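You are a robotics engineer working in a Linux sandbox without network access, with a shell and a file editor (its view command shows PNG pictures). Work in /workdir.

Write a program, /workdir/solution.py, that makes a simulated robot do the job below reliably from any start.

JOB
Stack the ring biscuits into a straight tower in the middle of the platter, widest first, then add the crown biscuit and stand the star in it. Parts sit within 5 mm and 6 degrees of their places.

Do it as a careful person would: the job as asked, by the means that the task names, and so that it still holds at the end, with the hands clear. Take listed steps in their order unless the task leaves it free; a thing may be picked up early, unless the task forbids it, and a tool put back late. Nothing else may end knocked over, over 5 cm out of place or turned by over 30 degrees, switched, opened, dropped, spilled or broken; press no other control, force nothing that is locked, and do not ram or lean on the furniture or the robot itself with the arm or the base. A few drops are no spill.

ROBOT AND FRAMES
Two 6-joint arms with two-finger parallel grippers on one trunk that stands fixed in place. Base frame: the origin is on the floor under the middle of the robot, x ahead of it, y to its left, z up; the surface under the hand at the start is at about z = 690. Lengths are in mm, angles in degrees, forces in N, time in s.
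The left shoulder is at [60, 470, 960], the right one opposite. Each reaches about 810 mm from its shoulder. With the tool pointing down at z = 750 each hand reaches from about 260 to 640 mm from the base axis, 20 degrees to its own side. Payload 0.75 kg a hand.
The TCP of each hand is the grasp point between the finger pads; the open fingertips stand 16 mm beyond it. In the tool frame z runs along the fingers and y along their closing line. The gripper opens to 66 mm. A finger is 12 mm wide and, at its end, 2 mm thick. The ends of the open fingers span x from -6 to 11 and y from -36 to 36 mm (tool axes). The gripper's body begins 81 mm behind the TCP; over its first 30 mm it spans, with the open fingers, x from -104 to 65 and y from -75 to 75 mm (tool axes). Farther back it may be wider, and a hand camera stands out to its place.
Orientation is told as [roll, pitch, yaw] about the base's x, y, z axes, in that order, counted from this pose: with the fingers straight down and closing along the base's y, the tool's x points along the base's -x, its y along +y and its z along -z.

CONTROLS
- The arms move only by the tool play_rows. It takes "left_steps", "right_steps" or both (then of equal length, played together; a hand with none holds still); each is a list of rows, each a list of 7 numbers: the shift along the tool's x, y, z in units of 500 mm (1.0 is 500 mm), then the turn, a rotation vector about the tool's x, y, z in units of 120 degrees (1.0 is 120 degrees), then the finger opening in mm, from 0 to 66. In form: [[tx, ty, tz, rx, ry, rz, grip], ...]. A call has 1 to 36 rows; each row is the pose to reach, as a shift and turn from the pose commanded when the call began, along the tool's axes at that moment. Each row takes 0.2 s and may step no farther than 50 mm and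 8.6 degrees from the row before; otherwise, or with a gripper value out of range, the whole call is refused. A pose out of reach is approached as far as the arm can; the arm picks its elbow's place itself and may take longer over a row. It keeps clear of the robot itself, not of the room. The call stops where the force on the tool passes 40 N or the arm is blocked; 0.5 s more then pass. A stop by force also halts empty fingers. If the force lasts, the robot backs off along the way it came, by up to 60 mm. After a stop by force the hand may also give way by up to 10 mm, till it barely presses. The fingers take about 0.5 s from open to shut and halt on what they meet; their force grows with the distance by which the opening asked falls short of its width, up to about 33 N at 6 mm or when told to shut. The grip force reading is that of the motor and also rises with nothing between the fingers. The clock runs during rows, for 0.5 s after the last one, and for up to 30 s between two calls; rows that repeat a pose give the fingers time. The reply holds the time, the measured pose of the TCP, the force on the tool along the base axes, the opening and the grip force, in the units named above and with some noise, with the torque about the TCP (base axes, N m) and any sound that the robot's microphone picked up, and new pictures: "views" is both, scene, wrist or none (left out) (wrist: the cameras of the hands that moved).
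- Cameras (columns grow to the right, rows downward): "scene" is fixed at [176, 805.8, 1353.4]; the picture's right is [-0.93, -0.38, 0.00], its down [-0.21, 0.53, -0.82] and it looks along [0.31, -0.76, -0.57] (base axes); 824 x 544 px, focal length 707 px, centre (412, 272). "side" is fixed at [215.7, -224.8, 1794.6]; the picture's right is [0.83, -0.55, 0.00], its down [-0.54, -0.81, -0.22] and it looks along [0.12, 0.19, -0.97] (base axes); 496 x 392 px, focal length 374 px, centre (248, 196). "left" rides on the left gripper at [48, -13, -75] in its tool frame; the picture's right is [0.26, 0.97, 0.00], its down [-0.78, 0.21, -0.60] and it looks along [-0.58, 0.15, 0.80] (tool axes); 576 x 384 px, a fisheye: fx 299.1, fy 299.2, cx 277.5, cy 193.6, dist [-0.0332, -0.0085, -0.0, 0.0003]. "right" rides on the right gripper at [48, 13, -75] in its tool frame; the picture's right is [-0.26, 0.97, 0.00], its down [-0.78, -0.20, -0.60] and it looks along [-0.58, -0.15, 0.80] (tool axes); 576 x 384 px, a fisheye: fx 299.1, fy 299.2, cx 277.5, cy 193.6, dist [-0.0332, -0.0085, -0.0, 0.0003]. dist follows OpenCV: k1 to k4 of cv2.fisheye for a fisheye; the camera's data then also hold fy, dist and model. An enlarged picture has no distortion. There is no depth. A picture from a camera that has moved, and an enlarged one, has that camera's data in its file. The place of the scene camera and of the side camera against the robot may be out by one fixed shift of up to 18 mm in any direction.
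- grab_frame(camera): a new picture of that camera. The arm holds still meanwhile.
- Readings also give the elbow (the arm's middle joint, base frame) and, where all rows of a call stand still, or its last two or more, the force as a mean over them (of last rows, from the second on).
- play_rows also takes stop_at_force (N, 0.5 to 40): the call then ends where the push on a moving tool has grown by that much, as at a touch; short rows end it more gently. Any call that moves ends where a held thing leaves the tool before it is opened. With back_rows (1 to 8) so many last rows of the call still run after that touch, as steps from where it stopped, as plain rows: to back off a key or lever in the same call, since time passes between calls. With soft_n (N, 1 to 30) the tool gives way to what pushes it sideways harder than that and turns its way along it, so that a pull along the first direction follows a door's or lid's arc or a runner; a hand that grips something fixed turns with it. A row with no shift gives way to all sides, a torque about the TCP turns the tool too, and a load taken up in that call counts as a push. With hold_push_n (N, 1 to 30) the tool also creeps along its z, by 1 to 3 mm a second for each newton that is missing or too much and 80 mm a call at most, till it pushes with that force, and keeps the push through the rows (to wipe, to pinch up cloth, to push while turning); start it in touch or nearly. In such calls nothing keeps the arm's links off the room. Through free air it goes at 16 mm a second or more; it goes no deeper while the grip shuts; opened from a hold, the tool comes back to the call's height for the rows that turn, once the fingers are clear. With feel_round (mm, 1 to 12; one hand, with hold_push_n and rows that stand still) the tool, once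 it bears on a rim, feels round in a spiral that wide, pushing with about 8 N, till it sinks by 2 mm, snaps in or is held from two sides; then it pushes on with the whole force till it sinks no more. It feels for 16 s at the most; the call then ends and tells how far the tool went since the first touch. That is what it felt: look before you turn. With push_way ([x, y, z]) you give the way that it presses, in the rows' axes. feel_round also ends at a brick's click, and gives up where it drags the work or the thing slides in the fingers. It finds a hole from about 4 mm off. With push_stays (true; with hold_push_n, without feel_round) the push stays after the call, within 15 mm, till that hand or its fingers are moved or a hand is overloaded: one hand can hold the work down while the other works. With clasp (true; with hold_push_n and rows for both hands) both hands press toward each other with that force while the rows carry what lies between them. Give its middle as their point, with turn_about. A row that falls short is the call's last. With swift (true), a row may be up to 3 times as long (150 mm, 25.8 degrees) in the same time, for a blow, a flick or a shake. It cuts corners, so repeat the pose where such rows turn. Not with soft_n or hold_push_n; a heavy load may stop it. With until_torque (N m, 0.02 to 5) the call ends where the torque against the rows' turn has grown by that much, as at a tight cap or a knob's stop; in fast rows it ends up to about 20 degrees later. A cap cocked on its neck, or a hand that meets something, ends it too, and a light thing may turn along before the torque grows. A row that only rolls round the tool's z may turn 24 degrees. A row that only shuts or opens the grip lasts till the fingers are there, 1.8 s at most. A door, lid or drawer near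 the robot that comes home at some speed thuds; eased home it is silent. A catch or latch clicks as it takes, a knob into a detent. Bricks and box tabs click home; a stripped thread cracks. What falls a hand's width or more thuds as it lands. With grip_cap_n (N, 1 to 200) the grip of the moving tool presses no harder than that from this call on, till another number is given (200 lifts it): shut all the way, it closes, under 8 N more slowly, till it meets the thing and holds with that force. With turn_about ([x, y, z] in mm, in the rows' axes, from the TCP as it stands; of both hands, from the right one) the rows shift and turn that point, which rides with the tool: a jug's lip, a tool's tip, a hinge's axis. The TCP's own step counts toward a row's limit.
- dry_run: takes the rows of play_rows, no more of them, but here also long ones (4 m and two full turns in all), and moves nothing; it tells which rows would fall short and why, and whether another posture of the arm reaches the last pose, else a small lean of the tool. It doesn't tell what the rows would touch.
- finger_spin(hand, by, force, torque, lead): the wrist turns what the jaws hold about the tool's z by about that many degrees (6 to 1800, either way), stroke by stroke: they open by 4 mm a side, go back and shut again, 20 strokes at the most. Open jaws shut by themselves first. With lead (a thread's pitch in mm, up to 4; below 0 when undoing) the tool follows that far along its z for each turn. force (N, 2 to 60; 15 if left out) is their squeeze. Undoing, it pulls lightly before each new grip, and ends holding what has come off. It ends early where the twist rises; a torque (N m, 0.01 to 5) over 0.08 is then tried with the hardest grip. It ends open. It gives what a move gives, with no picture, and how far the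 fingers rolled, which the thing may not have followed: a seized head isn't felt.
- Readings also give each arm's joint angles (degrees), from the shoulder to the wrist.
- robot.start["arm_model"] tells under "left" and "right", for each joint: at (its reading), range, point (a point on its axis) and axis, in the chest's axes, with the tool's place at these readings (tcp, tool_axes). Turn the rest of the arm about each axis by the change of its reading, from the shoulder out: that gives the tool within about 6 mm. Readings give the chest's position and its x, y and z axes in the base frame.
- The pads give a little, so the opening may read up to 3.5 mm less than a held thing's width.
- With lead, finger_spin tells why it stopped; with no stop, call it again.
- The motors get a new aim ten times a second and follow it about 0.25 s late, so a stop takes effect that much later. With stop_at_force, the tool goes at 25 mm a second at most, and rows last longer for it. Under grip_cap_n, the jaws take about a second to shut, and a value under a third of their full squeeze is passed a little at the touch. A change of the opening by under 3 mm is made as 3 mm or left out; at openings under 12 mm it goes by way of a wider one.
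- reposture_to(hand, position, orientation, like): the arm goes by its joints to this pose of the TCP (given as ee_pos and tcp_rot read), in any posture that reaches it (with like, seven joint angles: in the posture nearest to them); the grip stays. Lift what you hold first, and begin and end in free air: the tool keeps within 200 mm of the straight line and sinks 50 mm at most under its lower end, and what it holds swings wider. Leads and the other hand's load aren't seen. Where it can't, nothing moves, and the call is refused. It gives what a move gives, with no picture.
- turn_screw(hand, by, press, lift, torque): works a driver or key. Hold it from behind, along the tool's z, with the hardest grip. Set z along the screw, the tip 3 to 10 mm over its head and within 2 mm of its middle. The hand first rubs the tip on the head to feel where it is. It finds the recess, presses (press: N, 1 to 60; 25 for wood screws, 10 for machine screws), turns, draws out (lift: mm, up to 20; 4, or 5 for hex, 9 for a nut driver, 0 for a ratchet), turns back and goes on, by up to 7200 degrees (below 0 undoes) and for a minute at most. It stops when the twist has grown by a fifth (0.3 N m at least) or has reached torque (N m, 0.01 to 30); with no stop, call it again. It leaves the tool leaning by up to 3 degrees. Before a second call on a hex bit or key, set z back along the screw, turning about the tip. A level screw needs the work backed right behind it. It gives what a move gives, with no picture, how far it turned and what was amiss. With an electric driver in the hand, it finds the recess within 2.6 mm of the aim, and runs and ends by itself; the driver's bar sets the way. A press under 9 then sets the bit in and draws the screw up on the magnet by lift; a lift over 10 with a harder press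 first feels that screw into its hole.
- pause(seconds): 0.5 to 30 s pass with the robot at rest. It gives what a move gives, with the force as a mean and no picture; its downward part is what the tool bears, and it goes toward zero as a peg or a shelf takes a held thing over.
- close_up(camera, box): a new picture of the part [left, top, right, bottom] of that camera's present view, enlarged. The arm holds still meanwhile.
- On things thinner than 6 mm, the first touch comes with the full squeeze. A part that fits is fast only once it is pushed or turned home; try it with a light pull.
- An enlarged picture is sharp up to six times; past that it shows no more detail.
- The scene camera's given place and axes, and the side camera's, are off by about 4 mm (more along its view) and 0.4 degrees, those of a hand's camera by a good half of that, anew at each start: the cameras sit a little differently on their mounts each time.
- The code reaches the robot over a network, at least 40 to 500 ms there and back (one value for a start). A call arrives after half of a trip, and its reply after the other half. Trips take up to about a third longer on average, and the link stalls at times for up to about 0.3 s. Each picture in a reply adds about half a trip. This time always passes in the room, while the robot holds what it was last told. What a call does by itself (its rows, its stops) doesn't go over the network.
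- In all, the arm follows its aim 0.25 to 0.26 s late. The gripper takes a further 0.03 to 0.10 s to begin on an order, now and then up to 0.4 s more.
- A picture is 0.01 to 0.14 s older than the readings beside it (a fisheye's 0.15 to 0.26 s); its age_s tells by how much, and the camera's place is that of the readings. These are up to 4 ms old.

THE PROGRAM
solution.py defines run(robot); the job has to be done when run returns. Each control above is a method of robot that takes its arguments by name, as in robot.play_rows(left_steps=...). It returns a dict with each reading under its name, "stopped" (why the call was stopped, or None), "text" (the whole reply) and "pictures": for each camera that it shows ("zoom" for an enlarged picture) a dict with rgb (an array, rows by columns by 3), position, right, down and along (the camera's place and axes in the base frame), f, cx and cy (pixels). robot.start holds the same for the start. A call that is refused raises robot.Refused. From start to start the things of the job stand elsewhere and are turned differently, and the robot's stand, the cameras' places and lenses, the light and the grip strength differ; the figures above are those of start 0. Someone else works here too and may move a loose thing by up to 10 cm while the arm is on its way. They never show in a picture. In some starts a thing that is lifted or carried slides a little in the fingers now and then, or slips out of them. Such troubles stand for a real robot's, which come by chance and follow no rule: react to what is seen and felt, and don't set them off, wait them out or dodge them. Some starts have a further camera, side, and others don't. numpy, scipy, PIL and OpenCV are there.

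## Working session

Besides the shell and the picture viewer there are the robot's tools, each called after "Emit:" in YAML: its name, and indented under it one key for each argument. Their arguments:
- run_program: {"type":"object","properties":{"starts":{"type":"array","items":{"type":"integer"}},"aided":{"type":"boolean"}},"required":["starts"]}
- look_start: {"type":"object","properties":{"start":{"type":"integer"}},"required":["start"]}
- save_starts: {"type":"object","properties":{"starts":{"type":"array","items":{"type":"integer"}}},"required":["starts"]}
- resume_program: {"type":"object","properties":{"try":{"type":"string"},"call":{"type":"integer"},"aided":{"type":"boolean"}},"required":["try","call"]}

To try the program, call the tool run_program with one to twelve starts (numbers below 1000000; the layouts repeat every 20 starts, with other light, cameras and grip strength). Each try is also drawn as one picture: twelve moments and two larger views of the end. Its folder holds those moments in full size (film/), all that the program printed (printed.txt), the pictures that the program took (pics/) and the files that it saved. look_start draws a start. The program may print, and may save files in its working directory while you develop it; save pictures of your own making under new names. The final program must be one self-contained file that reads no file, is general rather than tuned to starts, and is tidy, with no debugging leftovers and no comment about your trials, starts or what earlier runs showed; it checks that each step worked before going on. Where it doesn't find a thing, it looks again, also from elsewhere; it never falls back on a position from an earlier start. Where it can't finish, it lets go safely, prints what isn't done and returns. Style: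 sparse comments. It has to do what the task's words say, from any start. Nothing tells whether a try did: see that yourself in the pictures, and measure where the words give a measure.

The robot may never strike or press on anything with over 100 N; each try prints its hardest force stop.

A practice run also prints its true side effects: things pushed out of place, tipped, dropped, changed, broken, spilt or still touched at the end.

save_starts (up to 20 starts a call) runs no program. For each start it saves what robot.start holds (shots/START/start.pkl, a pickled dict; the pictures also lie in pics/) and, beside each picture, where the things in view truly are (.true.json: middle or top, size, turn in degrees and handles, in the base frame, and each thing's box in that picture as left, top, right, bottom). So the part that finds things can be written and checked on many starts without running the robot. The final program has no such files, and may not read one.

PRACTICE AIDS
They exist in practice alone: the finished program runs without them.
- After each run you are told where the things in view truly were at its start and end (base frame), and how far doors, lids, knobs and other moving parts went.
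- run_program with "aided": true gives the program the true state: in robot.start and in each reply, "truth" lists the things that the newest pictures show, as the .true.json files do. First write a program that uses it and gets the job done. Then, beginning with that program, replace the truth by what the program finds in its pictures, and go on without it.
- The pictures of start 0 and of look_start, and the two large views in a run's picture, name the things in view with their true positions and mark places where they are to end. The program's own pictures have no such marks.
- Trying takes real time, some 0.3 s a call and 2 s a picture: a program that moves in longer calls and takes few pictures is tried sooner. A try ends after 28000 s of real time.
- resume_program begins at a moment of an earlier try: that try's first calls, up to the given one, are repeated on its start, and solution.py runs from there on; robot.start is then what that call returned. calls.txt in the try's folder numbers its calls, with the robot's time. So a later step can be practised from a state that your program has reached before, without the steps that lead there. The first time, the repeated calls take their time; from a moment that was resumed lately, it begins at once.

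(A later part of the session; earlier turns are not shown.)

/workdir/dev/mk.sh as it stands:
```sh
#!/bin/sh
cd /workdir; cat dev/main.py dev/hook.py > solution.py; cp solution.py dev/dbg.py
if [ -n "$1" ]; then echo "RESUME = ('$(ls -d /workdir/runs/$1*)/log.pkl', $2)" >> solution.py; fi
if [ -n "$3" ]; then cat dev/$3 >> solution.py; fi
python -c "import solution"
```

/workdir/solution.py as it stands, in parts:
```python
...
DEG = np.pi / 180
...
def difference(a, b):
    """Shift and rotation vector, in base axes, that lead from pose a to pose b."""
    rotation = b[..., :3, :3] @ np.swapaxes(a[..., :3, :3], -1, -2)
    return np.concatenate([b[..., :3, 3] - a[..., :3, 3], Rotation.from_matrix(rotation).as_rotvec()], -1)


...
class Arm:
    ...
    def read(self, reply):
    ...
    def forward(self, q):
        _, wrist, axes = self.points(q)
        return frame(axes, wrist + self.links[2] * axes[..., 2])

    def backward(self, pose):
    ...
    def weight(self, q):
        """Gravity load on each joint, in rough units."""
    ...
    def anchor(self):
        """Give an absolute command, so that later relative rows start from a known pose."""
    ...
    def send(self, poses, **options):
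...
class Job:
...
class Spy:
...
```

```bash
cd /workdir; grep -n "PLAN crown" runs/013_start3/dbg.txt | head -1; sed -n "$(grep -n 'PLAN crown' runs/013_start3/dbg.txt | head -1 | cut -d: -f1),\$p" runs/013_start3/dbg.txt | cut -c1-230 | head -110
```

```text
456:[390   817s] PLAN crown 3.8 right lean 35 aside 0 open 60 spin 130 to [549.  -18.7 866. ]
[390   817s] PLAN crown 3.8 right lean 35 aside 0 open 60 spin 130 to [549.  -18.7 866. ]
[391   823s]   travel left [350. 450. 980.] [ 0.9  0.   1.7 -0.2  0.   0. ]
[392   830s]   travel right [ 366.1 -144.8  780.1] [ 3.3  0.8  2.   0.2 -0.7  0.1]
[393   830s]   look right cam [-0.3  0.1 -0.1  0.1 -0.1  0.1] + [] - [] [] 
[393   830s]   watch crown [ 74.7 100.   72.2] [ 361.9 -139.6  710.6] [0. 0.] true ([374.0, -135.0, 711.0], 0, -90.0)
[394   834s]   glide right [ 2.9  0.8  0.8  0.  -0.6  0.1] [-4.  -2.8  3.2]
[395   834s]   look right cam [-0.3  0.1 -0.4  0.  -0.1  0. ] + [] - [] [('crown', array([ 0.9, -0.9,  0. ]))] 
[395   834s]   watch crown [ 99. 100. 100.] [ 362.8 -140.5  710.7] [0. 0.] true ([374.0, -135.0, 711.0], 0, -90.0)
[396   836s]   settle right [ 0.  -0.1  0.8  0.  -0.1  0. ] [1.2 1.9 1.4]
[397   839s]   glide right [ 0.7 -0.3  0.4 -0.1  0.1  0.1] [-3.  -1.8  2.1]
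[402   847s]   settle right [-0.4 -0.2 -0.3 -0.  -0.   0.3] [-0.1 -0.3  0.8]
[403   850s]   grip right 0 44.8 9.2
[404   854s]   glide right [-0.5  1.1 -1.7  0.1  0.1  0.3] [ 4.1  3.2 -5.1]
[405   854s]   look right cam [-0.1 -0.1 -0.   0.   0.   0. ] + [] - [] [('crown', array([0. , 2.9, 0.3]))] 
[405   854s]   watch crown [ 97.3 100.  100. ] [ 359.8 -141.2  743.8] [-0.1  1.7] true ([370.0, -136.0, 745.0], 0, -91.0)
[405   854s] PICKED crown
[405   854s]     crown known [ 359.8 -141.2  743.8] tilt 1.7 ('true', [370.0, -136.0, 745.0], 0, [735.0, 754.0])
[406   861s]   travel right [545.2 -22.4 903.7] [-0.6 -0.2 -1.6 -0.   0.1  0. ]
[407   861s]   look right cam [-0.1  0.1  0.8  0.1  0.  -0.1] + [] - [] [('ring 11', array([ 1. , -0.7, -0.3]))] 
[407   861s]   watch crown [63.9 89.4 88.9] [548.1 -18.3 895.2] [0.  0.3] true ([559.0, -9.0, 896.0], 2, -169.0)
[408   865s]   glide right [-0.5  1.1 -0.8 -0.1  0.3 -0.3] [0.4 1.  1.5]
[409   865s]   look right cam [-0.  -0.1  0.1  0.   0.  -0. ] + [] - [] [] 
[409   865s]   watch crown [40.9 94.  66.7] [548.5 -17.5 872.3] [0.2 0.2] true ([559.0, -9.0, 872.0], 2, -170.0)
[410   868s]   glide right [-1.2  1.3 -2.8  0.2  0.2 -0.1] [-2.   0.9  3.1]
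[416   876s]   settle right [ 0.4 -1.7 -1.5  0.3  0.6 -0.5] [-3.9 -3.1  1.1]
[417   878s]   grip right 56 55.5 0.0
[418   882s]   glide right [-1.2  1.3 -0.9  0.   0.2 -0.1] [ 0.1 -1.2 -2.6]
[419   884s]   travel right [496.1 -54.2 933.7] [-1.4  0.5 -1.9  0.1  0.1  0.2]
[420   884s]   look right cam [ 0.2  0.   0.1 -0.  -0.1 -0. ] + [] - [] [('crown', array([-1.4, -0.3, -0. ]))] 
[420   884s]   watch crown [41.3 82.8 50. ] [547.9 -20.7 866. ] [0. 0.] true ([560.0, -12.0, 865.0], 0, -170.0)
[420   884s] PLACED crown
[420   884s]     crown known [547.9 -20.7 866. ] tilt 0.0 ('true', [560.0, -12.0, 865.0], 0, [856.0, 874.0])
[421   890s]   travel right [ 419.3 -376.2  820.5] [ 1.8  0.5  1.3 -0.2 -0.   0.2]
[422   890s]   look right cam [-0.   0.3 -0.4  0.   0.1  0.1] + [] - [] [] 
[423   890s]   look right cam [-0.1 -0.1  0.  -0.   0.  -0. ] + [] - [] [] 
[423   890s]   peer right [81.9 75.9 94.4] rel [ -86.5 -365.4 -116. ] [-0.2  0.2] yaw 89 true [([479.0, -380.0, 737.0], 0, -90.0), ([560.0, -12.0, 865.0], 0, -170.0)]
[424   895s]   travel right [ 434.5 -400.4  826.8] [-0.5  0.4 -0.5 -0.   0.1  0.4]
[425   895s]   look right cam [ 0.2 -0.   0.  -0.1  0.  -0. ] + [] - [] [] 
[426   895s]   look right cam [ 0.  -0.2  0.1 -0.  -0.  -0. ] + [] - [] [] 
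[426   895s]   peer right [78.5 81.2 94.4] rel [ -86.6 -365.4 -116. ] [-0.3  0.1] yaw 89 true [([479.0, -380.0, 737.0], 0, -90.0), ([560.0, -12.0, 865.0], 0, -170.0)]
[426   895s] PLAN star 7.0 right lean 50 aside -0 open 30 spin 180 to [548.  -20.6 891. ]
[427   904s]   travel right [ 461.5 -378.4  816.4] [-1.2  0.7 -0.5  0.7  0.4 -0.4]
[428   904s]   look right cam [-0.2 -0.3  0.1 -0.1 -0.   0. ] + [] - [] [] 
[429   908s]   glide right [ 1.1  1.9 -0.1  0.5 -0.3 -0.1] [-2.3 -2.1  2.2]
[430   908s]   look right cam [-0.4  0.   0.2 -0.   0.  -0. ] + [] - [] [] 
[432   911s]   settle right [-0.4  0.7 -0.1  0.   0.1 -0. ] [0.7 0.6 1.7]
[433   916s]   glide right [-0.3 -1.8 -0.7 -0.1  0.4 -0.2] [-4.2 -2.7  2.1]
[435   919s]   settle right [-0.2 -0.1  0.2 -0.1 -0.  -0. ] [ 5.   2.7 -4.3]
[436   922s]   grip right 0 6.7 27.7
[437   928s]   glide right [-1.9  0.7  0.2  0.1  0.4  0. ] [ 3.6  1.2 -2.8]
[437   928s] PICKED star
[437   928s]     star known [ 459.6 -385.4  800.2] tilt 0.1 ('true', [476.0, -380.0, 788.0], 0, [757.0, 820.0])
[439   941s]   travel right [548.2 -27.9 946.5] [ 1.3 -1.2  0.9 -0.4 -0.6  0.1]
[440   946s]   travel left [ 424.7   60.6 1075.6] [-1.  -1.2  0.9 -0.1  0.   0.3]
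[441   946s]   look left cam [ 0.2 -0.1 -0.3  0.1 -0.   0. ] + [] - [] [] 
[442   946s]   look right cam [-0.9 -0.3 -0.6 -0.1  0.1  0.1] + [] - [] [] 
[443   946s]   look left cam [-0.1 -0.1 -0.1  0.   0.  -0. ] + [] - [] [] 
[443   946s]   peer left [34.3 54.5 55.6] rel [-1.8 -2.3 73. ] [0.6 0.3] yaw 89 true [([559.0, -14.0, 926.0], 1, 90.0), ([560.0, -12.0, 865.0], 0, -170.0)]
[444   946s]   look right cam [-0.1  0.2 -0.5 -0.   0.   0. ] + [] - [] [] 
[444   946s]   peer right [60.7 69.9 66.7] rel [-1.5 -2.5 72.5] [-0.2  0.5] yaw 89 true [([559.0, -14.0, 926.0], 1, 90.0), ([560.0, -12.0, 865.0], 0, -170.0)]
[445   952s]   glide right [ 0.3 -1.2  0.8 -0.5 -0.2  0.1] [1.1 1.  1.5]
[446   952s]   look left cam [-0.  -0.1 -0.1 -0.   0.  -0. ] + [] - [] [] 
[446   952s]   peer left [46.4 72.4 61.1] rel [ 1.1 -1.7 59.4] [-0.8  0.3] yaw 89 true [([561.0, -13.0, 914.0], 1, 89.0), ([560.0, -12.0, 865.0], 0, -170.0)]
[447   952s]   look right cam [ 0.1  0.3  0.3  0.1 -0.  -0. ] + [] - [] [] 
[447   952s]   peer right [61.3 69.9 72.2] rel [ 0.9 -1.3 59.9] [-0.4  0.2] yaw 89 true [([561.0, -13.0, 914.0], 1, 89.0), ([560.0, -12.0, 865.0], 0, -170.0)]
[455   966s]   settle right [-0.5  0.5 -0.8  0.  -0.1  0.2] [2.2 1.1 1.2]
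[456   969s]   glide right [ 0.  -1.2 -4.1 -0.6  0.1 -0.1] [1.  0.4 2.6]
[457   969s]   look left cam [-0.  -0.  -0.1 -0.   0.  -0. ] + [] - [] [] 
[457   969s]   peer left [55.  74.5 50. ] rel [ 0.6 -0.6 43. ] [-0.4  0.2] yaw 89 true [([560.0, -13.0, 897.0], 1, 89.0), ([560.0, -13.0, 865.0], 0, -171.0)]
[458   969s]   look right cam [ 0.   0.2  0.3  0.  -0.   0. ] + [] - [] [] 
[458   969s]   peer right [42.5 57.4 50. ] rel [ 0.4 -0.2 43.4] [-0.1  0.2] yaw 89 true [([560.0, -14.0, 897.0], 1, 89.0), ([560.0, -13.0, 865.0], 0, -171.0)]
[459   974s]   glide right [ 0.3 -0.8 -1.5 -0.1  0.  -0.1] [1.2 1.5 1.5]
[460   974s]   look left cam [-0.  -0.  -0.1  0.   0.  -0. ] + [] - [] [] 
[460   974s]   peer left [47.4 72.7 50. ] rel [ 0.6 -0.6 36.5] [-0.3  0.2] yaw 89 true [([560.0, -14.0, 890.0], 1, 89.0), ([560.0, -14.0, 865.0], 0, -171.0)]
[461   974s]   look right cam [ 0.   0.2  0.2  0.  -0.   0. ] + [] - [] [] 
[461   974s]   peer right [34.7 55.3 66.7] rel [ 0.3 -0.2 36.8] [-0.   0.2] yaw 89 true [([560.0, -14.0, 890.0], 1, 89.0), ([560.0, -14.0, 865.0], 0, -171.0)]
[462   979s]   glide right [ 0.4 -0.7 -1.3 -0.2  0.  -0.2] [1.6 1.6 1.9]
[463   979s]   look left cam [ 0.   0.  -0.1  0.   0.   0. ] + [] - [] [] 
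[463   979s]   peer left [38.5 70.3 44.4] rel [ 0.6 -0.2 24.6] [-0.1  0.4] yaw 89 true [([560.0, -15.0, 878.0], 1, 89.0), ([560.0, -15.0, 865.0], 0, -171.0)]
[464   979s]   look right cam [ 0.   0.2  0.1  0.  -0.   0. ] + [] - [] [] 
[464   979s]   peer right [25.9 51.9 50. ] rel [ 0.4  0.1 24.8] [-0.1  0.5] yaw 89 true [([560.0, -15.0, 878.0], 1, 89.0), ([560.0, -15.0, 865.0], 0, -171.0)]
[464   979s]   settle right [ 0.4  0.1 -0.5 -0.5 -0.1 -0.1] [1.6 1.6 1.9]
[465   986s]   travel left [350. 450. 980.] [ 0.3 -1.2  0.8 -0.1 -0.3  0.1]
[466   988s]   grip right 18 17.8 0.0
[467   993s]   glide right [ 0.2 -0.5  1.5 -0.2 -0.3  0.1] [0.2 0.4 1.6]
[468   997s]   travel right [498.3 -40.  952.7] [-1.1  0.2  3.8  0.3 -0.   0. ]
[469   997s]   look right cam [-0.4 -0.4  0.2 -0.1  0.1 -0. ] + [] - [] [('crown', array([-0.9, -1.4, -0. ])), ('star', array([-0.2, -1. , -0.5]))] 
[470   997s]   look right cam [-0.  -0.  -0.1 -0.   0.  -0. ] + [] - [] [] 
[470   997s]   peer right [88.1 69.2 83.3] rel [ 0.8  0.5 24.5] [-1.1 -0. ] yaw 88 true [([560.0, -15.0, 878.0], 0, 89.0), ([560.0, -15.0, 865.0], 0, -171.0)]
[471  1003s]   travel right [526.4 -71.7 952.2] [-0.7  0.2 -1.3  0.1  0.6  0.2]
[472  1003s]   look right cam [-0.2  0.  -0.  -0.  -0.   0. ] + [] - [] [] 
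[473  1003s]   look right cam [ 0.  -0.  -0.1 -0.  -0.  -0. ] + [] - [] [] 
[473  1003s]   peer right [70.9 71.1 83.3] rel [ 0.6  0.5 24.5] [-0.8 -0.1] yaw 88 true [([560.0, -15.0, 878.0], 0, 89.0), ([560.0, -15.0, 865.0], 0, -171.0)]
[473  1003s] PLACED star
[473  1003s]     star known [549.6 -22.4 890.1] tilt 0.8 ('true', [560.0, -15.0, 878.0], 0, [846.0, 909.0])
[474  1010s]   travel right [ 350. -450.  980.] [-0.4  0.7  3.  -0.1 -0.2 -0.2]
[474  1010s] END cpu 34
[474  1010s]     platter known [549.  -18.7 708.3] tilt 0.2 
[474  1010s]     ring 1 known [550.6 -19.5 719.6] tilt 0.1 ('true', [561.0, -11.0, 720.0], 0, [714.0, 727.0])
[474  1010s]     ring 2 known [548.  -18.9 732.9] tilt 0.2 ('true', [558.0, -10.0, 733.0], 0, [727.0, 740.0])
[474  1010s]     ring 3 known [549.2 -19.8 745.8] tilt 0.4 ('true', [559.0, -11.0, 746.0], 0, [740.0, 753.0])
[474  1010s]     ring 4 known [548.4 -19.4 758.9] tilt 0.2 ('true', [558.0, -11.0, 759.0], 0, [753.0, 766.0])
[474  1010s]     ring 5 known [549.1 -19.2 771.9] tilt 0.4 ('true', [559.0, -11.0, 772.0], 0, [766.0, 779.0])
[474  1010s]     ring 6 known [547.8 -18.8 784.8] tilt 0.6 ('true', [558.0, -11.0, 785.0], 0, [779.0, 792.0])
[474  1010s]     ring 7 known [548.5 -18.  797.9] tilt 0.2 ('true', [559.0, -10.0, 798.0], 0, [791.0, 804.0])
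[474  1010s]     ring 8 known [549.7 -17.1 810.9] tilt 0.3 ('true', [560.0, -9.0, 811.0], 0, [804.0, 817.0])
[474  1010s]     ring 9 known [548.5 -19.3 824. ] tilt 0.4 ('true', [559.0, -11.0, 824.0], 0, [817.0, 830.0])
[474  1010s]     ring 10 known [549.3 -19.5 837.1] tilt 0.1 ('true', [560.0, -11.0, 837.0], 0, [830.0, 843.0])
[474  1010s]     ring 11 known [549.8 -17.7 850.2] tilt 0.1 ('true', [560.0, -9.0, 850.0], 0, [843.0, 856.0])
[474  1010s]     crown known [549.  -22.8 865.6] tilt 0.2 ('true', [560.0, -15.0, 865.0], 0, [856.0, 874.0])
```

```bash
cd /workdir/dev; cat > e1.py <<'E'

def run(robot):
    spy = Spy(robot)
    job = Job(spy)
    arm = job.arms[1]
    arm.anchor()
    np.set_printoptions(precision=2, suppress=True, linewidth=220)
    f = open('dbg.txt', 'w')
    def show(tag):
        qc = arm.backward(arm.command)
        print(tag, 'qc', (qc - q0) / DEG, 'q', (arm.q - q0) / DEG, 'err', (arm.q - qc - 0.62 * DEG * arm.weight(arm.q)) / DEG, difference(arm.command, arm.reading) * U, file=f)
    for q0 in (np.array([30, 15, 130, 0, 20, 0]) * DEG, np.array([30, 35, 90, 0, 50, 0]) * DEG):
        arm.send(arm.forward(np.linspace(arm.q, q0, 20)))
        arm.send([arm.command] * 2)
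        show('at')
        for i in range(5):
            arm.send([arm.command] * 2)
            show('still')
        q = q0.copy()
        for d, n in (([1, 1, -1, 1, 1, 1], 22), ([-1, -1, 1, -1, -1, -1], 28)):
            for i in range(n):
                q = q + 0.1 * DEG * np.array(d)
                arm.send(arm.forward(np.array([q, q])))
                show('ramp')
        for i in range(3):
            arm.read(spy.pause(seconds=1))
            show('pause')
E
cd ..; sh dev/mk.sh; cat dev/e1.py >> solution.py
```

```text
(no output)
```

Emit:
run_program:
  starts: [4]
  aided: true

```text
start 4: the program ran to its end; ended at 126 s after 121 calls; force stops 0; side effects: none; picture: runs/014_start4/film.png
truly, at the start (base frame, mm): ring biscuit middle [459.0, 130.0, 708.0], turned -90.0 degrees; ring biscuit middle [314.0, -260.0, 708.0], turned -50.0 degrees; ring biscuit middle [474.0, -250.0, 708.0], turned -10.0 degrees; ring biscuit middle [387.0, 300.0, 708.0], turned -30.0 degrees; ring biscuit middle [469.0, -395.0, 708.0], turned 70.0 degrees; ring biscuit middle [544.0, 315.0, 708.0], turned 160.0 degrees; ring biscuit middle [309.0, 135.0, 708.0], turned 150.0 degrees; ring biscuit middle [254.0, -95.0, 708.0], turned -170.0 degrees; ring biscuit middle [259.0, 20.0, 708.0], turned -130.0 degrees; ring biscuit middle [249.0, -370.0, 708.0], turned -90.0 degrees; ring biscuit middle [224.0, 210.0, 708.0], turned -50.0 degrees; crown biscuit middle [224.0, -185.0, 711.0], turned -90.0 degrees; sugar star middle [329.0, -430.0, 737.0], turned -90.0 degrees; cake platter middle [409.0, -60.0, 708.0], turned -90.0 degrees; long blue board middle [359.0, -60.0, 712.0], turned -90.0 degrees; tower leaflet middle [671.0, -59.0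, 823.0], turned -91.0 degrees
truly, at the end (base frame, mm): ring biscuit middle [459.0, 130.0, 708.0], turned -90.0 degrees; ring biscuit middle [314.0, -260.0, 708.0], turned -50.0 degrees; ring biscuit middle [474.0, -250.0, 708.0], turned -10.0 degrees; ring biscuit middle [387.0, 300.0, 708.0], turned -30.0 degrees; ring biscuit middle [469.0, -395.0, 708.0], turned 70.0 degrees; ring biscuit middle [544.0, 315.0, 708.0], turned 160.0 degrees; ring biscuit middle [309.0, 135.0, 708.0], turned 150.0 degrees; ring biscuit middle [254.0, -95.0, 708.0], turned -170.0 degrees; ring biscuit middle [259.0, 20.0, 708.0], turned -130.0 degrees; ring biscuit middle [249.0, -370.0, 708.0], turned -90.0 degrees; ring biscuit middle [224.0, 210.0, 708.0], turned -50.0 degrees; crown biscuit middle [224.0, -185.0, 711.0], turned -90.0 degrees; sugar star middle [329.0, -430.0, 737.0], turned -90.0 degrees; cake platter middle [409.0, -60.0, 708.0], turned -90.0 degrees; long blue board middle [359.0, -60.0, 712.0], turned -90.0 degrees; tower leaflet middle [671.0, -59.0, 823.0], turned -91.0 degrees
```

```bash
cd /workdir; cat runs/014_start4/dbg.txt | sed 's/qc \[[^]]*\]//' | cut -c1-190
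```

```text
at  q [ 0.35  0.39  0.12 -0.2   0.    0.12] err [ 0.35 -0.38 -0.25 -0.2  -0.1   0.12] [-2.78  0.61 -2.89 -0.34  0.38  0.37]
still  q [ 0.33  0.37  0.18 -0.19 -0.02  0.1 ] err [ 0.33 -0.39 -0.19 -0.19 -0.12  0.1 ] [-2.98  0.41 -2.99 -0.34  0.38  0.37]
still  q [ 0.32  0.38  0.19 -0.13 -0.02  0.08] err [ 0.32 -0.39 -0.18 -0.13 -0.12  0.08] [-3.08  0.31 -3.09 -0.34  0.38  0.37]
still  q [ 0.3   0.39  0.2  -0.1  -0.02  0.  ] err [ 0.3  -0.38 -0.17 -0.1  -0.13  0.  ] [-3.18  0.21 -3.19 -0.34  0.38  0.37]
still  q [ 0.3   0.39  0.22 -0.11 -0.03  0.  ] err [ 0.3  -0.38 -0.15 -0.11 -0.13  0.  ] [-3.28  0.11 -3.29 -0.34  0.38  0.37]
still  q [ 0.29  0.41  0.21 -0.11 -0.   -0.  ] err [ 0.29 -0.36 -0.16 -0.11 -0.11 -0.  ] [-3.28  0.01 -3.39 -0.39  0.47  0.37]
ramp  q [ 0.27  0.59  0.23  0.63 -0.12 -0.37] err [ 0.17 -0.28 -0.04  0.53 -0.33 -0.47] [-3.73 -0.2  -4.16 -0.07  0.54  0.15]
ramp  q [ 0.19  0.62  0.25  0.8  -0.11 -0.49] err [-0.01 -0.35  0.08  0.6  -0.41 -0.69] [-3.58 -1.32 -4.14 -0.14  0.49  0.13]
ramp  q [ 0.18  0.7   0.22  0.73 -0.1  -0.47] err [-0.12 -0.37  0.15  0.43 -0.5  -0.77] [-3.22 -2.14 -4.11 -0.21  0.45  0.21]
ramp  q [ 0.18  0.7   0.23 -0.2   0.4   1.01] err [-0.22 -0.47  0.27 -0.6  -0.1   0.61] [-3.96 -4.76 -4.29 -0.64  0.67 -0.36]
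ramp  q [ 0.41  0.98  0.16 -0.39  0.41  1.42] err [-0.09 -0.29  0.29 -0.89 -0.18  0.92] [-4.6  -4.58 -5.36 -0.76  0.71 -0.28]
ramp  q [ 0.42  1.23 -0.17  0.81  0.79  0.31] err [-0.18 -0.14  0.07  0.21  0.09 -0.29] [-4.64 -3.7  -5.83 -0.59  1.04 -0.1 ]
ramp  q [ 0.42  1.23 -0.18  0.92  0.79  0.21] err [-0.28 -0.25  0.16  0.22 -0.01 -0.49] [-4.37 -4.22 -5.4  -0.53  0.96 -0.  ]
ramp  q [ 0.54  1.24 -0.18  0.83  0.58  0.41] err [-0.26 -0.34  0.25  0.03 -0.31 -0.39] [-3.8  -4.04 -4.98 -0.45  0.65  0.08]
ramp  q [ 0.57  1.24 -0.2   1.5   0.88  0.21] err [-0.33 -0.43  0.34  0.6  -0.12 -0.69] [-4.73 -4.36 -4.85 -0.36  0.93 -0.17]
ramp  q [ 0.57  1.4  -0.31  1.5   0.89  0.21] err [-0.43 -0.37  0.32  0.5  -0.2  -0.79] [-4.16 -4.88 -5.02 -0.42  0.89 -0.09]
ramp  q [ 0.8   1.42 -0.35  1.45  0.92  0.24] err [-0.3  -0.45  0.39  0.35 -0.27 -0.86] [-4.58 -4.4  -4.7  -0.44  0.76  0.19]
ramp  q [ 0.97  1.53 -0.51  1.6   1.28  0.81] err [-0.23 -0.45  0.33  0.4  -0.01 -0.39] [-5.1  -4.22 -4.77 -0.43  0.99 -0.19]
ramp  q [ 1.16  1.73 -0.72  1.6   1.28  1.1 ] err [-0.14 -0.35  0.22  0.3  -0.11 -0.2 ] [-4.52 -3.44 -4.94 -0.37  0.91 -0.19]
ramp  q [ 1.17  1.85 -0.81  1.6   1.27  1.1 ] err [-0.23 -0.34  0.22  0.2  -0.22 -0.3 ] [-3.94 -3.87 -5.01 -0.38  0.78 -0.11]
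ramp  q [ 1.24  1.9  -0.87  1.59  1.29  1.2 ] err [-0.26 -0.39  0.26  0.09 -0.3  -0.3 ] [-3.75 -4.19 -4.69 -0.4   0.65 -0.03]
ramp  q [ 1.5   1.93 -0.89  1.44  1.28  1.63] err [-0.1  -0.45  0.35 -0.16 -0.41  0.03] [-4.17 -3.51 -4.56 -0.42  0.52 -0.05]
ramp  q [ 1.51  2.27 -0.98  2.09  1.4   1.49] err [-0.19 -0.22  0.36  0.39 -0.39 -0.21] [-4.98 -3.94 -5.93 -0.36  0.88 -0.31]
ramp  q [ 1.53  2.3  -0.99  2.03  1.39  1.52] err [-0.27 -0.29  0.44  0.23 -0.5  -0.28] [-4.68 -4.46 -5.8  -0.38  0.75 -0.23]
ramp  q [ 1.76  2.38 -1.07  2.03  1.42  1.54] err [-0.14 -0.31  0.47  0.13 -0.56 -0.36] [-4.99 -3.98 -5.67 -0.45  0.71  0.05]
ramp  q [ 1.76  2.6  -1.3   2.61  1.78  1.42] err [-0.24 -0.18  0.34  0.61 -0.31 -0.58] [-5.09 -4.11 -6.24 -0.34  0.99 -0.21]
ramp  q [ 1.77  2.65 -1.33  2.62  1.77  1.42] err [-0.33 -0.23  0.4   0.52 -0.42 -0.68] [-4.69 -4.63 -6.02 -0.36  0.86 -0.13]
ramp  q [ 1.98  2.67 -1.36  2.59  1.79  1.49] err [-0.22 -0.32  0.48  0.39 -0.49 -0.71] [-5.08 -4.36 -5.69 -0.38  0.73  0.15]
ramp  q [ 1.97  2.68 -1.39  2.62  1.89  1.42] err [-0.13 -0.21  0.34  0.52 -0.3  -0.68] [-5.39 -3.63 -6.02 -0.41  0.94  0.07]
ramp  q [ 1.97  2.66 -1.41  2.62  2.06  1.42] err [-0.03 -0.13  0.23  0.62 -0.02 -0.58] [-6.09 -3.11 -6.34 -0.44  1.16 -0.01]
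ramp  q [ 1.99  2.71 -1.43  1.54  1.78  2.33] err [ 0.09  0.02  0.11 -0.36 -0.21  0.43] [-4.89 -2.88 -6.77 -0.67  0.93 -0.07]
ramp  q [ 1.99  2.69 -1.42  1.54  1.76  2.33] err [ 0.19  0.1   0.02 -0.26 -0.13  0.53] [-5.18 -2.16 -7.   -0.61  0.97 -0.15]
ramp  q [ 1.99  2.69 -1.42  1.54  1.76  2.33] err [ 0.29  0.2  -0.08 -0.16 -0.03  0.63] [-5.48 -1.44 -7.33 -0.59  1.1  -0.23]
ramp  q [ 1.99  2.69 -1.43  1.54  1.75  2.33] err [ 0.39  0.3  -0.19 -0.06  0.07  0.73] [-5.67 -0.71 -7.66 -0.58  1.23 -0.31]
ramp  q [ 1.7   2.67 -1.4   2.19  1.4   0.8 ] err [ 0.2   0.38 -0.26  0.69 -0.19 -0.7 ] [-4.55 -0.29 -7.59 -0.42  1.09  0.31]
ramp  q [ 1.68  2.64 -1.37  2.21  1.4   0.82] err [ 0.28  0.45 -0.33  0.81 -0.09 -0.58] [-4.84  0.33 -7.91 -0.41  1.22  0.13]
ramp  q [ 1.65  2.66 -1.28  1.42  1.17  0.93] err [ 0.35  0.57 -0.34  0.12 -0.22 -0.37] [-4.42 -0.04 -8.64 -0.64  0.98  0.57]
ramp  q [ 1.45  2.64 -1.07  1.42  1.18  0.93] err [ 0.25  0.65 -0.23  0.22 -0.11 -0.27] [-5.5  -1.22 -9.57 -0.72  1.29  0.29]
ramp  q [ 1.44  2.62 -1.03  1.42  1.15  0.93] err [ 0.34  0.73 -0.29  0.32 -0.04 -0.17] [-5.78 -0.6  -9.9  -0.7   1.42  0.21]
ramp  q [ 1.2   2.53 -0.95  1.54  1.11  0.64] err [ 0.2   0.74 -0.31  0.54  0.03 -0.36] [-5.66 -1.08 -9.82 -0.68  1.55  0.03]
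ramp  q [ 1.19  2.42 -0.72  0.62  0.59  1.12] err [ 0.29  0.73 -0.18 -0.28 -0.4   0.22] [-4.93 -1.26 -9.95 -0.81  1.13  0.26]
ramp  q [ 1.08  2.4  -0.73  1.    0.67  0.7 ] err [ 0.28  0.81 -0.29  0.2  -0.22 -0.1 ] [ -5.2   -0.84 -10.18  -0.71   1.31   0.2 ]
ramp  q [ 0.92  2.3  -0.7   1.01  0.79  0.52] err [ 0.22  0.82 -0.36  0.31  0.   -0.18] [ -5.27  -1.22 -10.1   -0.74   1.53   0.12]
ramp  q [ 0.81  2.3  -0.69  1.1   0.8   0.32] err [ 0.21  0.92 -0.45  0.5   0.11 -0.28] [ -5.34  -1.   -10.43  -0.72   1.65   0.04]
ramp  q [ 0.81  2.01 -0.49 -0.07  0.5   0.82] err [ 0.31  0.73 -0.35 -0.57 -0.09  0.32] [-4.6  -1.28 -9.46 -0.93  1.19  0.45]
ramp  q [ 0.8   1.96 -0.43 -0.07  0.47  0.82] err [ 0.4   0.78 -0.39 -0.47 -0.02  0.42] [-4.86 -0.66 -9.79 -0.91  1.32  0.37]
ramp  q [ 0.47  1.63 -0.33  0.29  0.56  0.2 ] err [ 0.17  0.55 -0.39 -0.01  0.16 -0.1 ] [-4.42 -1.44 -8.51 -0.79  1.27  0.29]
ramp  q [ 0.39  1.61 -0.27  0.44  0.5   0.03] err [ 0.19  0.63 -0.44  0.24  0.2  -0.17] [-4.78 -1.02 -8.74 -0.69  1.45  0.13]
ramp  q [ 0.26  1.58 -0.26  0.53  0.51 -0.18] err [ 0.16  0.7  -0.52  0.43  0.32 -0.28] [-4.73 -1.   -8.86 -0.67  1.58  0.05]
ramp  q [ 0.15  1.55 -0.2   0.59  0.48 -0.31] err [ 0.15  0.77 -0.56  0.59  0.39 -0.31] [-4.78 -0.99 -9.39 -0.65  1.7  -0.03]
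ramp  q [ 0.11  1.33  0.1   0.01  0.06 -0.2 ] err [ 0.21  0.65 -0.36  0.11  0.06 -0.1 ] [-4.83 -1.07 -9.12 -0.68  1.34  0.22]
ramp  q [ 0.    1.2   0.11  0.18  0.27 -0.42] err [ 0.2   0.63 -0.46  0.38  0.37 -0.22] [-5.17 -1.05 -8.84 -0.71  1.55  0.14]
ramp  q [-0.14  1.02  0.1   0.29  0.39 -0.7 ] err [ 0.16  0.55 -0.57  0.59  0.6  -0.4 ] [-4.82 -0.84 -8.07 -0.69  1.68  0.06]
ramp  q [-0.13  0.82  0.5  -0.99 -0.21  0.21] err [ 0.27  0.46 -0.26 -0.59  0.09  0.61] [-4.76 -1.62 -8.19 -0.89  1.22  0.16]
ramp  q [-0.13  0.74  0.52 -0.99 -0.22  0.21] err [ 0.37  0.47 -0.35 -0.49  0.18  0.71] [-4.9  -0.91 -8.12 -0.81  1.26  0.08]
ramp  q [-0.33  0.63  0.62 -0.51 -0.21 -0.61] err [ 0.27  0.47 -0.34  0.09  0.29 -0.01] [-5.23 -0.99 -8.15 -0.71  1.43  0.22]
pause  q [-0.34  0.6   0.67 -0.49 -0.23 -0.58] err [ 0.26  0.43 -0.3   0.11  0.27  0.02] [-5.33 -1.09 -8.05 -0.71  1.43  0.12]
pause  q [-0.36  0.59  0.69 -0.49 -0.23 -0.59] err [ 0.24  0.42 -0.28  0.11  0.27  0.01] [-5.43 -1.29 -8.05 -0.71  1.43  0.12]
pause  q [-0.37  0.54  0.71 -0.49 -0.22 -0.59] err [ 0.23  0.38 -0.26  0.11  0.28  0.01] [-5.43 -1.39 -7.95 -0.71  1.43  0.12]
at  q [-0.21  0.38  0.96 -0.   -0.03 -0.  ] err [-0.21 -0.77  0.46 -0.   -0.05 -0.  ] [-5.4  -5.13 -7.54 -0.65  1.13 -0.2 ]
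still  q [-0.2   0.41  0.91 -0.   -0.   -0.  ] err [-0.2  -0.74  0.4  -0.   -0.03 -0.  ] [-5.3  -5.03 -7.54 -0.65  1.13 -0.2 ]
still  q [-0.2   0.4   0.9  -0.   -0.03 -0.  ] err [-0.2  -0.75  0.4  -0.   -0.05 -0.  ] [-5.2  -4.93 -7.44 -0.6   1.04 -0.2 ]
still  q [-0.2   0.4   0.89 -0.   -0.03 -0.  ] err [-0.2  -0.75  0.39 -0.   -0.06 -0.  ] [-5.1  -4.93 -7.44 -0.6   1.04 -0.2 ]
still  q [-0.19  0.4   0.87  0.   -0.03  0.  ] err [-0.19 -0.75  0.37  0.   -0.06  0.  ] [-5.   -4.73 -7.34 -0.6   1.04 -0.2 ]
still  q [-0.19  0.42  0.83  0.01 -0.01  0.  ] err [-0.19 -0.73  0.32  0.01 -0.03  0.  ] [-5.   -4.63 -7.34 -0.6   1.04 -0.2 ]
ramp  q [-0.19  0.53  0.83  0.   -0.01  0.  ] err [-0.29 -0.72  0.42 -0.1  -0.14 -0.1 ] [-4.67 -5.8  -7.82 -0.68  1.   -0.14]
ramp  q [-0.2   0.58  0.72  0.2   0.21 -0.07] err [-0.4  -0.77  0.41 -0.   -0.01 -0.27] [-4.52 -6.47 -7.3  -0.72  1.09 -0.18]
ramp  q [-0.03  0.63  0.61  0.18  0.29  0.12] err [-0.33 -0.83  0.41 -0.12 -0.04 -0.18] [-4.38 -6.15 -6.89 -0.74  0.96 -0.12]
ramp  q [-0.02  0.8   0.42  0.31  0.4   0.09] err [-0.42 -0.75  0.31 -0.09 -0.02 -0.31] [-3.73 -6.62 -7.07 -0.65  1.01 -0.05]
ramp  q [0.11 0.92 0.36 0.32 0.45 0.2 ] err [-0.39 -0.73  0.36 -0.18 -0.07 -0.3 ] [-3.78 -6.59 -7.46 -0.72  0.96  0.01]
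ramp  q [0.23 0.93 0.35 0.42 0.62 0.33] err [-0.37 -0.82  0.44 -0.18 -0.   -0.27] [-4.43 -6.76 -7.05 -0.76  1.06 -0.03]
ramp  q [0.45 0.95 0.27 0.42 0.66 0.53] err [-0.25 -0.9   0.46 -0.28 -0.06 -0.17] [-4.47 -6.03 -6.43 -0.74  0.84  0.03]
ramp  q [ 0.58  1.18 -0.02  0.5   0.88  0.62] err [-0.22 -0.78  0.28 -0.3   0.05 -0.18] [-4.22 -5.6  -6.72 -0.86  0.88  0.09]
ramp  q [ 0.6   1.19 -0.02  0.62  0.87  0.64] err [-0.3  -0.87  0.38 -0.28 -0.05 -0.26] [-3.95 -6.06 -6.41 -0.8   0.8   0.05]
ramp  q [ 0.79  1.45 -0.16  0.71  0.98  0.82] err [-0.21 -0.71  0.33 -0.29 -0.04 -0.18] [-4.49 -5.63 -7.59 -0.83  0.89  0.12]
ramp  q [ 0.85  1.49 -0.2   0.71  0.97  0.84] err [-0.25 -0.77  0.39 -0.39 -0.15 -0.26] [-4.02 -6.1  -7.28 -0.86  0.75  0.17]
ramp  q [ 1.05  1.48 -0.22  0.88  1.17  1.  ] err [-0.15 -0.87  0.48 -0.32 -0.05 -0.2 ] [-5.05 -5.46 -6.77 -0.89  0.84  0.24]
ramp  q [ 1.07  1.59 -0.29  0.87  1.2   1.01] err [-0.23 -0.87  0.5  -0.43 -0.11 -0.29] [-4.48 -6.33 -6.86 -0.96  0.8   0.29]
ramp  q [ 1.17  1.62 -0.26  0.99  1.19  1.02] err [-0.23 -0.94  0.64 -0.41 -0.23 -0.38] [-4.8  -6.49 -6.95 -0.9   0.71  0.35]
ramp  q [ 1.28  1.77 -0.58  1.1   1.49  1.64] err [-0.22 -0.89  0.41 -0.4  -0.03  0.14] [-4.23 -5.95 -6.44 -0.93  0.81 -0.18]
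ramp  q [ 1.44  1.81 -0.59  1.1   1.49  1.82] err [-0.16 -0.95  0.5  -0.5  -0.13  0.22] [-4.44 -5.82 -6.23 -0.95  0.67 -0.13]
ramp  q [ 1.49  2.12 -0.92  1.2   1.68  1.92] err [-0.21 -0.75  0.28 -0.5  -0.04  0.22] [-3.66 -5.88 -7.02 -0.98  0.76 -0.17]
ramp  q [ 1.62  2.18 -0.98  1.22  1.68  2.03] err [-0.18 -0.79  0.31 -0.58 -0.14  0.23] [-3.47 -5.84 -6.91 -0.92  0.68 -0.1 ]
ramp  q [ 1.65  2.25 -1.    1.32  1.66  2.11] err [-0.25 -0.82  0.4  -0.58 -0.26  0.21] [-3.18 -6.4  -7.   -0.85  0.59 -0.14]
ramp  q [ 1.71  2.61 -1.53  1.63  2.47  2.11] err [-0.29 -0.56 -0.04 -0.37  0.46  0.11] [-3.69 -6.25 -7.29 -1.03  1.17 -0.18]
ramp  q [ 1.85  2.72 -1.6   1.62  2.47  2.18] err [-0.25 -0.55  0.   -0.48  0.36  0.08] [-3.69 -6.31 -7.58 -1.05  1.04 -0.02]
ramp  q [ 2.    2.73 -1.67  1.62  2.5   2.31] err [-0.2  -0.64  0.03 -0.58  0.29  0.11] [-3.49 -5.97 -6.87 -1.07  0.9   0.03]
ramp  q [ 2.01  2.73 -1.68  1.63  2.5   2.31] err [-0.09 -0.54 -0.08 -0.47  0.39  0.21] [-4.09 -4.91 -7.28 -1.05  1.04 -0.02]
ramp  q [ 2.02  2.73 -1.68  1.63  2.47  2.31] err [ 0.02 -0.44 -0.19 -0.37  0.46  0.31] [-4.59 -3.85 -7.69 -0.99  1.08 -0.08]
ramp  q [ 2.    2.74 -1.72  1.64  2.21  2.34] err [ 0.1  -0.33 -0.32 -0.26  0.29  0.44] [-4.18 -2.4  -7.9  -0.87  1.04 -0.23]
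ramp  q [ 2.    2.75 -1.71  1.64  2.18  2.34] err [ 0.2  -0.22 -0.42 -0.16  0.36  0.54] [-4.77 -1.44 -8.41 -0.8   1.09 -0.29]
ramp  q [ 1.88  2.72 -1.29  1.69  1.68  1.51] err [ 0.18 -0.15 -0.09 -0.01 -0.03 -0.19] [ -5.66  -1.78 -10.42  -0.73   1.13   0.35]
ramp  q [ 1.85  2.71 -1.28  1.68  1.68  1.5 ] err [ 0.25 -0.06 -0.18  0.08  0.07 -0.1 ] [ -6.14  -1.12 -10.83  -0.71   1.26   0.3 ]
ramp  q [ 1.73  2.73 -1.3   1.7   1.77  1.39] err [ 0.23  0.06 -0.3   0.2   0.26 -0.11] [ -6.43  -0.95 -11.34  -0.74   1.48   0.24]
ramp  q [ 1.62  2.73 -1.3   1.69  1.57  1.29] err [ 0.22  0.16 -0.4   0.29  0.16 -0.11] [ -5.8   -0.49 -11.65  -0.62   1.44   0.19]
ramp  q [ 1.61  2.73 -1.31  1.69  1.47  1.18] err [ 0.31  0.26 -0.51  0.39  0.15 -0.12] [ -5.98   0.67 -12.06  -0.55   1.49   0.23]
ramp  q [ 1.43  2.73 -1.31  1.7   1.47  0.99] err [ 0.23  0.36 -0.61  0.5   0.26 -0.21] [ -5.75   0.34 -12.47  -0.53   1.62   0.17]
ramp  q [ 1.42  2.74 -1.31  1.22  1.67  1.02] err [ 0.32  0.47 -0.71  0.12  0.55 -0.08] [ -6.32  -0.2  -13.08  -0.95   1.73   0.3 ]
ramp  q [ 1.27  2.7  -0.93  1.2   1.16  0.81] err [ 0.27  0.53 -0.43  0.2   0.15 -0.19] [ -6.59  -0.73 -14.59  -0.83   1.69   0.34]
ramp  q [ 1.12  2.66 -0.91  1.22  1.18  0.62] err [ 0.22  0.6  -0.51  0.32  0.27 -0.28] [ -6.75  -0.86 -14.81  -0.81   1.82   0.28]
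ramp  q [ 0.99  2.67 -0.91  1.21  1.18  0.51] err [ 0.19  0.71 -0.61  0.41  0.36 -0.29] [ -6.72  -0.9  -15.32  -0.78   1.96   0.22]
ramp  q [ 0.94  2.67 -0.91  0.6   1.16  0.52] err [ 0.24  0.8  -0.71 -0.1   0.44 -0.18] [ -6.07  -1.63 -15.83  -1.2    1.84   0.44]
ramp  q [ 0.93  2.66 -0.9   0.6   1.17  0.52] err [ 0.33  0.89 -0.8  -0.    0.55 -0.08] [ -6.63  -0.76 -16.15  -1.17   1.97   0.38]
ramp  q [ 0.94  2.5  -0.48  0.37  0.5   0.7 ] err [ 0.44  0.83 -0.48 -0.13 -0.01  0.2 ] [ -6.98  -0.29 -16.86  -1.12   1.66   0.31]
ramp  q [ 0.82  2.43 -0.4   0.38  0.48  0.69] err [ 0.42  0.86 -0.5  -0.02  0.07  0.29] [ -7.13  -0.22 -17.07  -1.1    1.79   0.15]
ramp  q [ 0.68  2.4  -0.4   0.39  0.5   0.51] err [ 0.38  0.93 -0.6   0.09  0.18  0.21] [ -7.08  -0.25 -17.19  -1.07   1.92   0.1 ]
ramp  q [ 0.51  2.31 -0.39  0.4   0.59  0.32] err [ 0.31  0.95 -0.69  0.2   0.38  0.12] [ -7.12  -0.47 -17.    -1.04   2.05   0.04]
ramp  q [ 0.38  2.01  0.08  0.22 -0.01  0.22] err [ 0.28  0.75 -0.32  0.12 -0.13  0.12] [ -6.87  -0.9  -16.82  -0.9    1.79   0.07]
ramp  q [0.23 1.98 0.11 0.22 0.02 0.1 ] err [ 0.23  0.82 -0.39  0.22 -0.01  0.1 ] [ -7.    -1.13 -17.04  -0.88   1.92   0.01]
ramp  q [ 0.07  1.98  0.1   0.22  0.01 -0.09] err [ 0.17  0.92 -0.5   0.32  0.09  0.01] [ -6.74  -1.25 -17.45  -0.85   2.05  -0.04]
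ramp  q [-0.1   1.8   0.38  0.23 -0.03 -0.28] err [ 0.1   0.85 -0.32  0.43  0.15 -0.08] [ -7.57  -2.08 -17.67  -0.82   2.18  -0.1 ]
ramp  q [-0.12  1.47  0.68 -0.47 -0.32 -0.26] err [ 0.18  0.61 -0.12 -0.17 -0.04  0.04] [ -7.1   -2.8  -16.48  -1.17   1.75   0.19]
ramp  q [-0.12  1.45  0.68 -0.48 -0.31 -0.27] err [ 0.28  0.7  -0.22 -0.08  0.07  0.13] [ -7.63  -1.93 -16.8   -1.14   1.88   0.14]
ramp  q [-0.13  1.42  0.71 -0.48 -0.31 -0.27] err [ 0.37  0.77 -0.29  0.02  0.17  0.23] [ -8.15  -1.05 -17.12  -1.11   2.01   0.08]
ramp  q [-0.31  1.24  0.89 -0.54 -0.73 -0.42] err [ 0.29  0.69 -0.2   0.06 -0.15  0.18] [ -7.17  -1.07 -16.84  -0.96   1.74   0.11]
pause  q [-0.31  1.23  0.91 -0.6  -0.72 -0.4 ] err [ 0.29  0.68 -0.19 -0.   -0.14  0.2 ] [ -7.17  -1.27 -16.74  -0.96   1.74   0.11]
pause  q [-0.31  1.18  0.96 -0.6  -0.73 -0.41] err [ 0.29  0.63 -0.14 -0.   -0.15  0.19] [ -7.27  -1.37 -16.54  -0.96   1.74   0.11]
pause  q [-0.35  1.15  0.98 -0.58 -0.73 -0.45] err [ 0.25  0.6  -0.12  0.02 -0.16  0.15] [ -7.17  -1.57 -16.44  -0.96   1.75   0.01]
```

```bash
cd /workdir/dev; python - <<'E'
s=open('e1.py').read()
s=s.replace("arm.send(arm.forward(np.array([q, q])))","arm.send(arm.forward(np.array([q - [0, 0, 0, 0, 0, 1.5 * DEG * d[0]], q, q])))").replace("range(5)","range(1)").replace("range(3)","range(0)").replace(", 22)",", 18)").replace(", 28)",", 24)")
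open('e1.py','w').write(s)
E
cd ..; sh dev/mk.sh; cat dev/e1.py >> solution.py
```

```text
(no output)
```

Emit:
run_program:
  starts: [4]
  aided: true

```text
start 4: the program ran to its end; ended at 111 s after 91 calls; force stops 0; side effects: none; picture: runs/015_start4/film.png
truly, at the start (base frame, mm): ring biscuit middle [459.0, 130.0, 708.0], turned -90.0 degrees; ring biscuit middle [314.0, -260.0, 708.0], turned -50.0 degrees; ring biscuit middle [474.0, -250.0, 708.0], turned -10.0 degrees; ring biscuit middle [387.0, 300.0, 708.0], turned -30.0 degrees; ring biscuit middle [469.0, -395.0, 708.0], turned 70.0 degrees; ring biscuit middle [544.0, 315.0, 708.0], turned 160.0 degrees; ring biscuit middle [309.0, 135.0, 708.0], turned 150.0 degrees; ring biscuit middle [254.0, -95.0, 708.0], turned -170.0 degrees; ring biscuit middle [259.0, 20.0, 708.0], turned -130.0 degrees; ring biscuit middle [249.0, -370.0, 708.0], turned -90.0 degrees; ring biscuit middle [224.0, 210.0, 708.0], turned -50.0 degrees; crown biscuit middle [224.0, -185.0, 711.0], turned -90.0 degrees; sugar star middle [329.0, -430.0, 737.0], turned -90.0 degrees; cake platter middle [409.0, -60.0, 708.0], turned -90.0 degrees; long blue board middle [359.0, -60.0, 712.0], turned -90.0 degrees; tower leaflet middle [671.0, -59.0, 823.0], turned -91.0 degrees
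truly, at the end (base frame, mm): ring biscuit middle [459.0, 130.0, 708.0], turned -90.0 degrees; ring biscuit middle [314.0, -260.0, 708.0], turned -50.0 degrees; ring biscuit middle [474.0, -250.0, 708.0], turned -10.0 degrees; ring biscuit middle [387.0, 300.0, 708.0], turned -30.0 degrees; ring biscuit middle [469.0, -395.0, 708.0], turned 70.0 degrees; ring biscuit middle [544.0, 315.0, 708.0], turned 160.0 degrees; ring biscuit middle [309.0, 135.0, 708.0], turned 150.0 degrees; ring biscuit middle [254.0, -95.0, 708.0], turned -170.0 degrees; ring biscuit middle [259.0, 20.0, 708.0], turned -130.0 degrees; ring biscuit middle [249.0, -370.0, 708.0], turned -90.0 degrees; ring biscuit middle [224.0, 210.0, 708.0], turned -50.0 degrees; crown biscuit middle [224.0, -185.0, 711.0], turned -90.0 degrees; sugar star middle [329.0, -430.0, 737.0], turned -90.0 degrees; cake platter middle [409.0, -60.0, 708.0], turned -90.0 degrees; long blue board middle [359.0, -60.0, 712.0], turned -90.0 degrees; tower leaflet middle [671.0, -59.0, 823.0], turned -91.0 degrees
```

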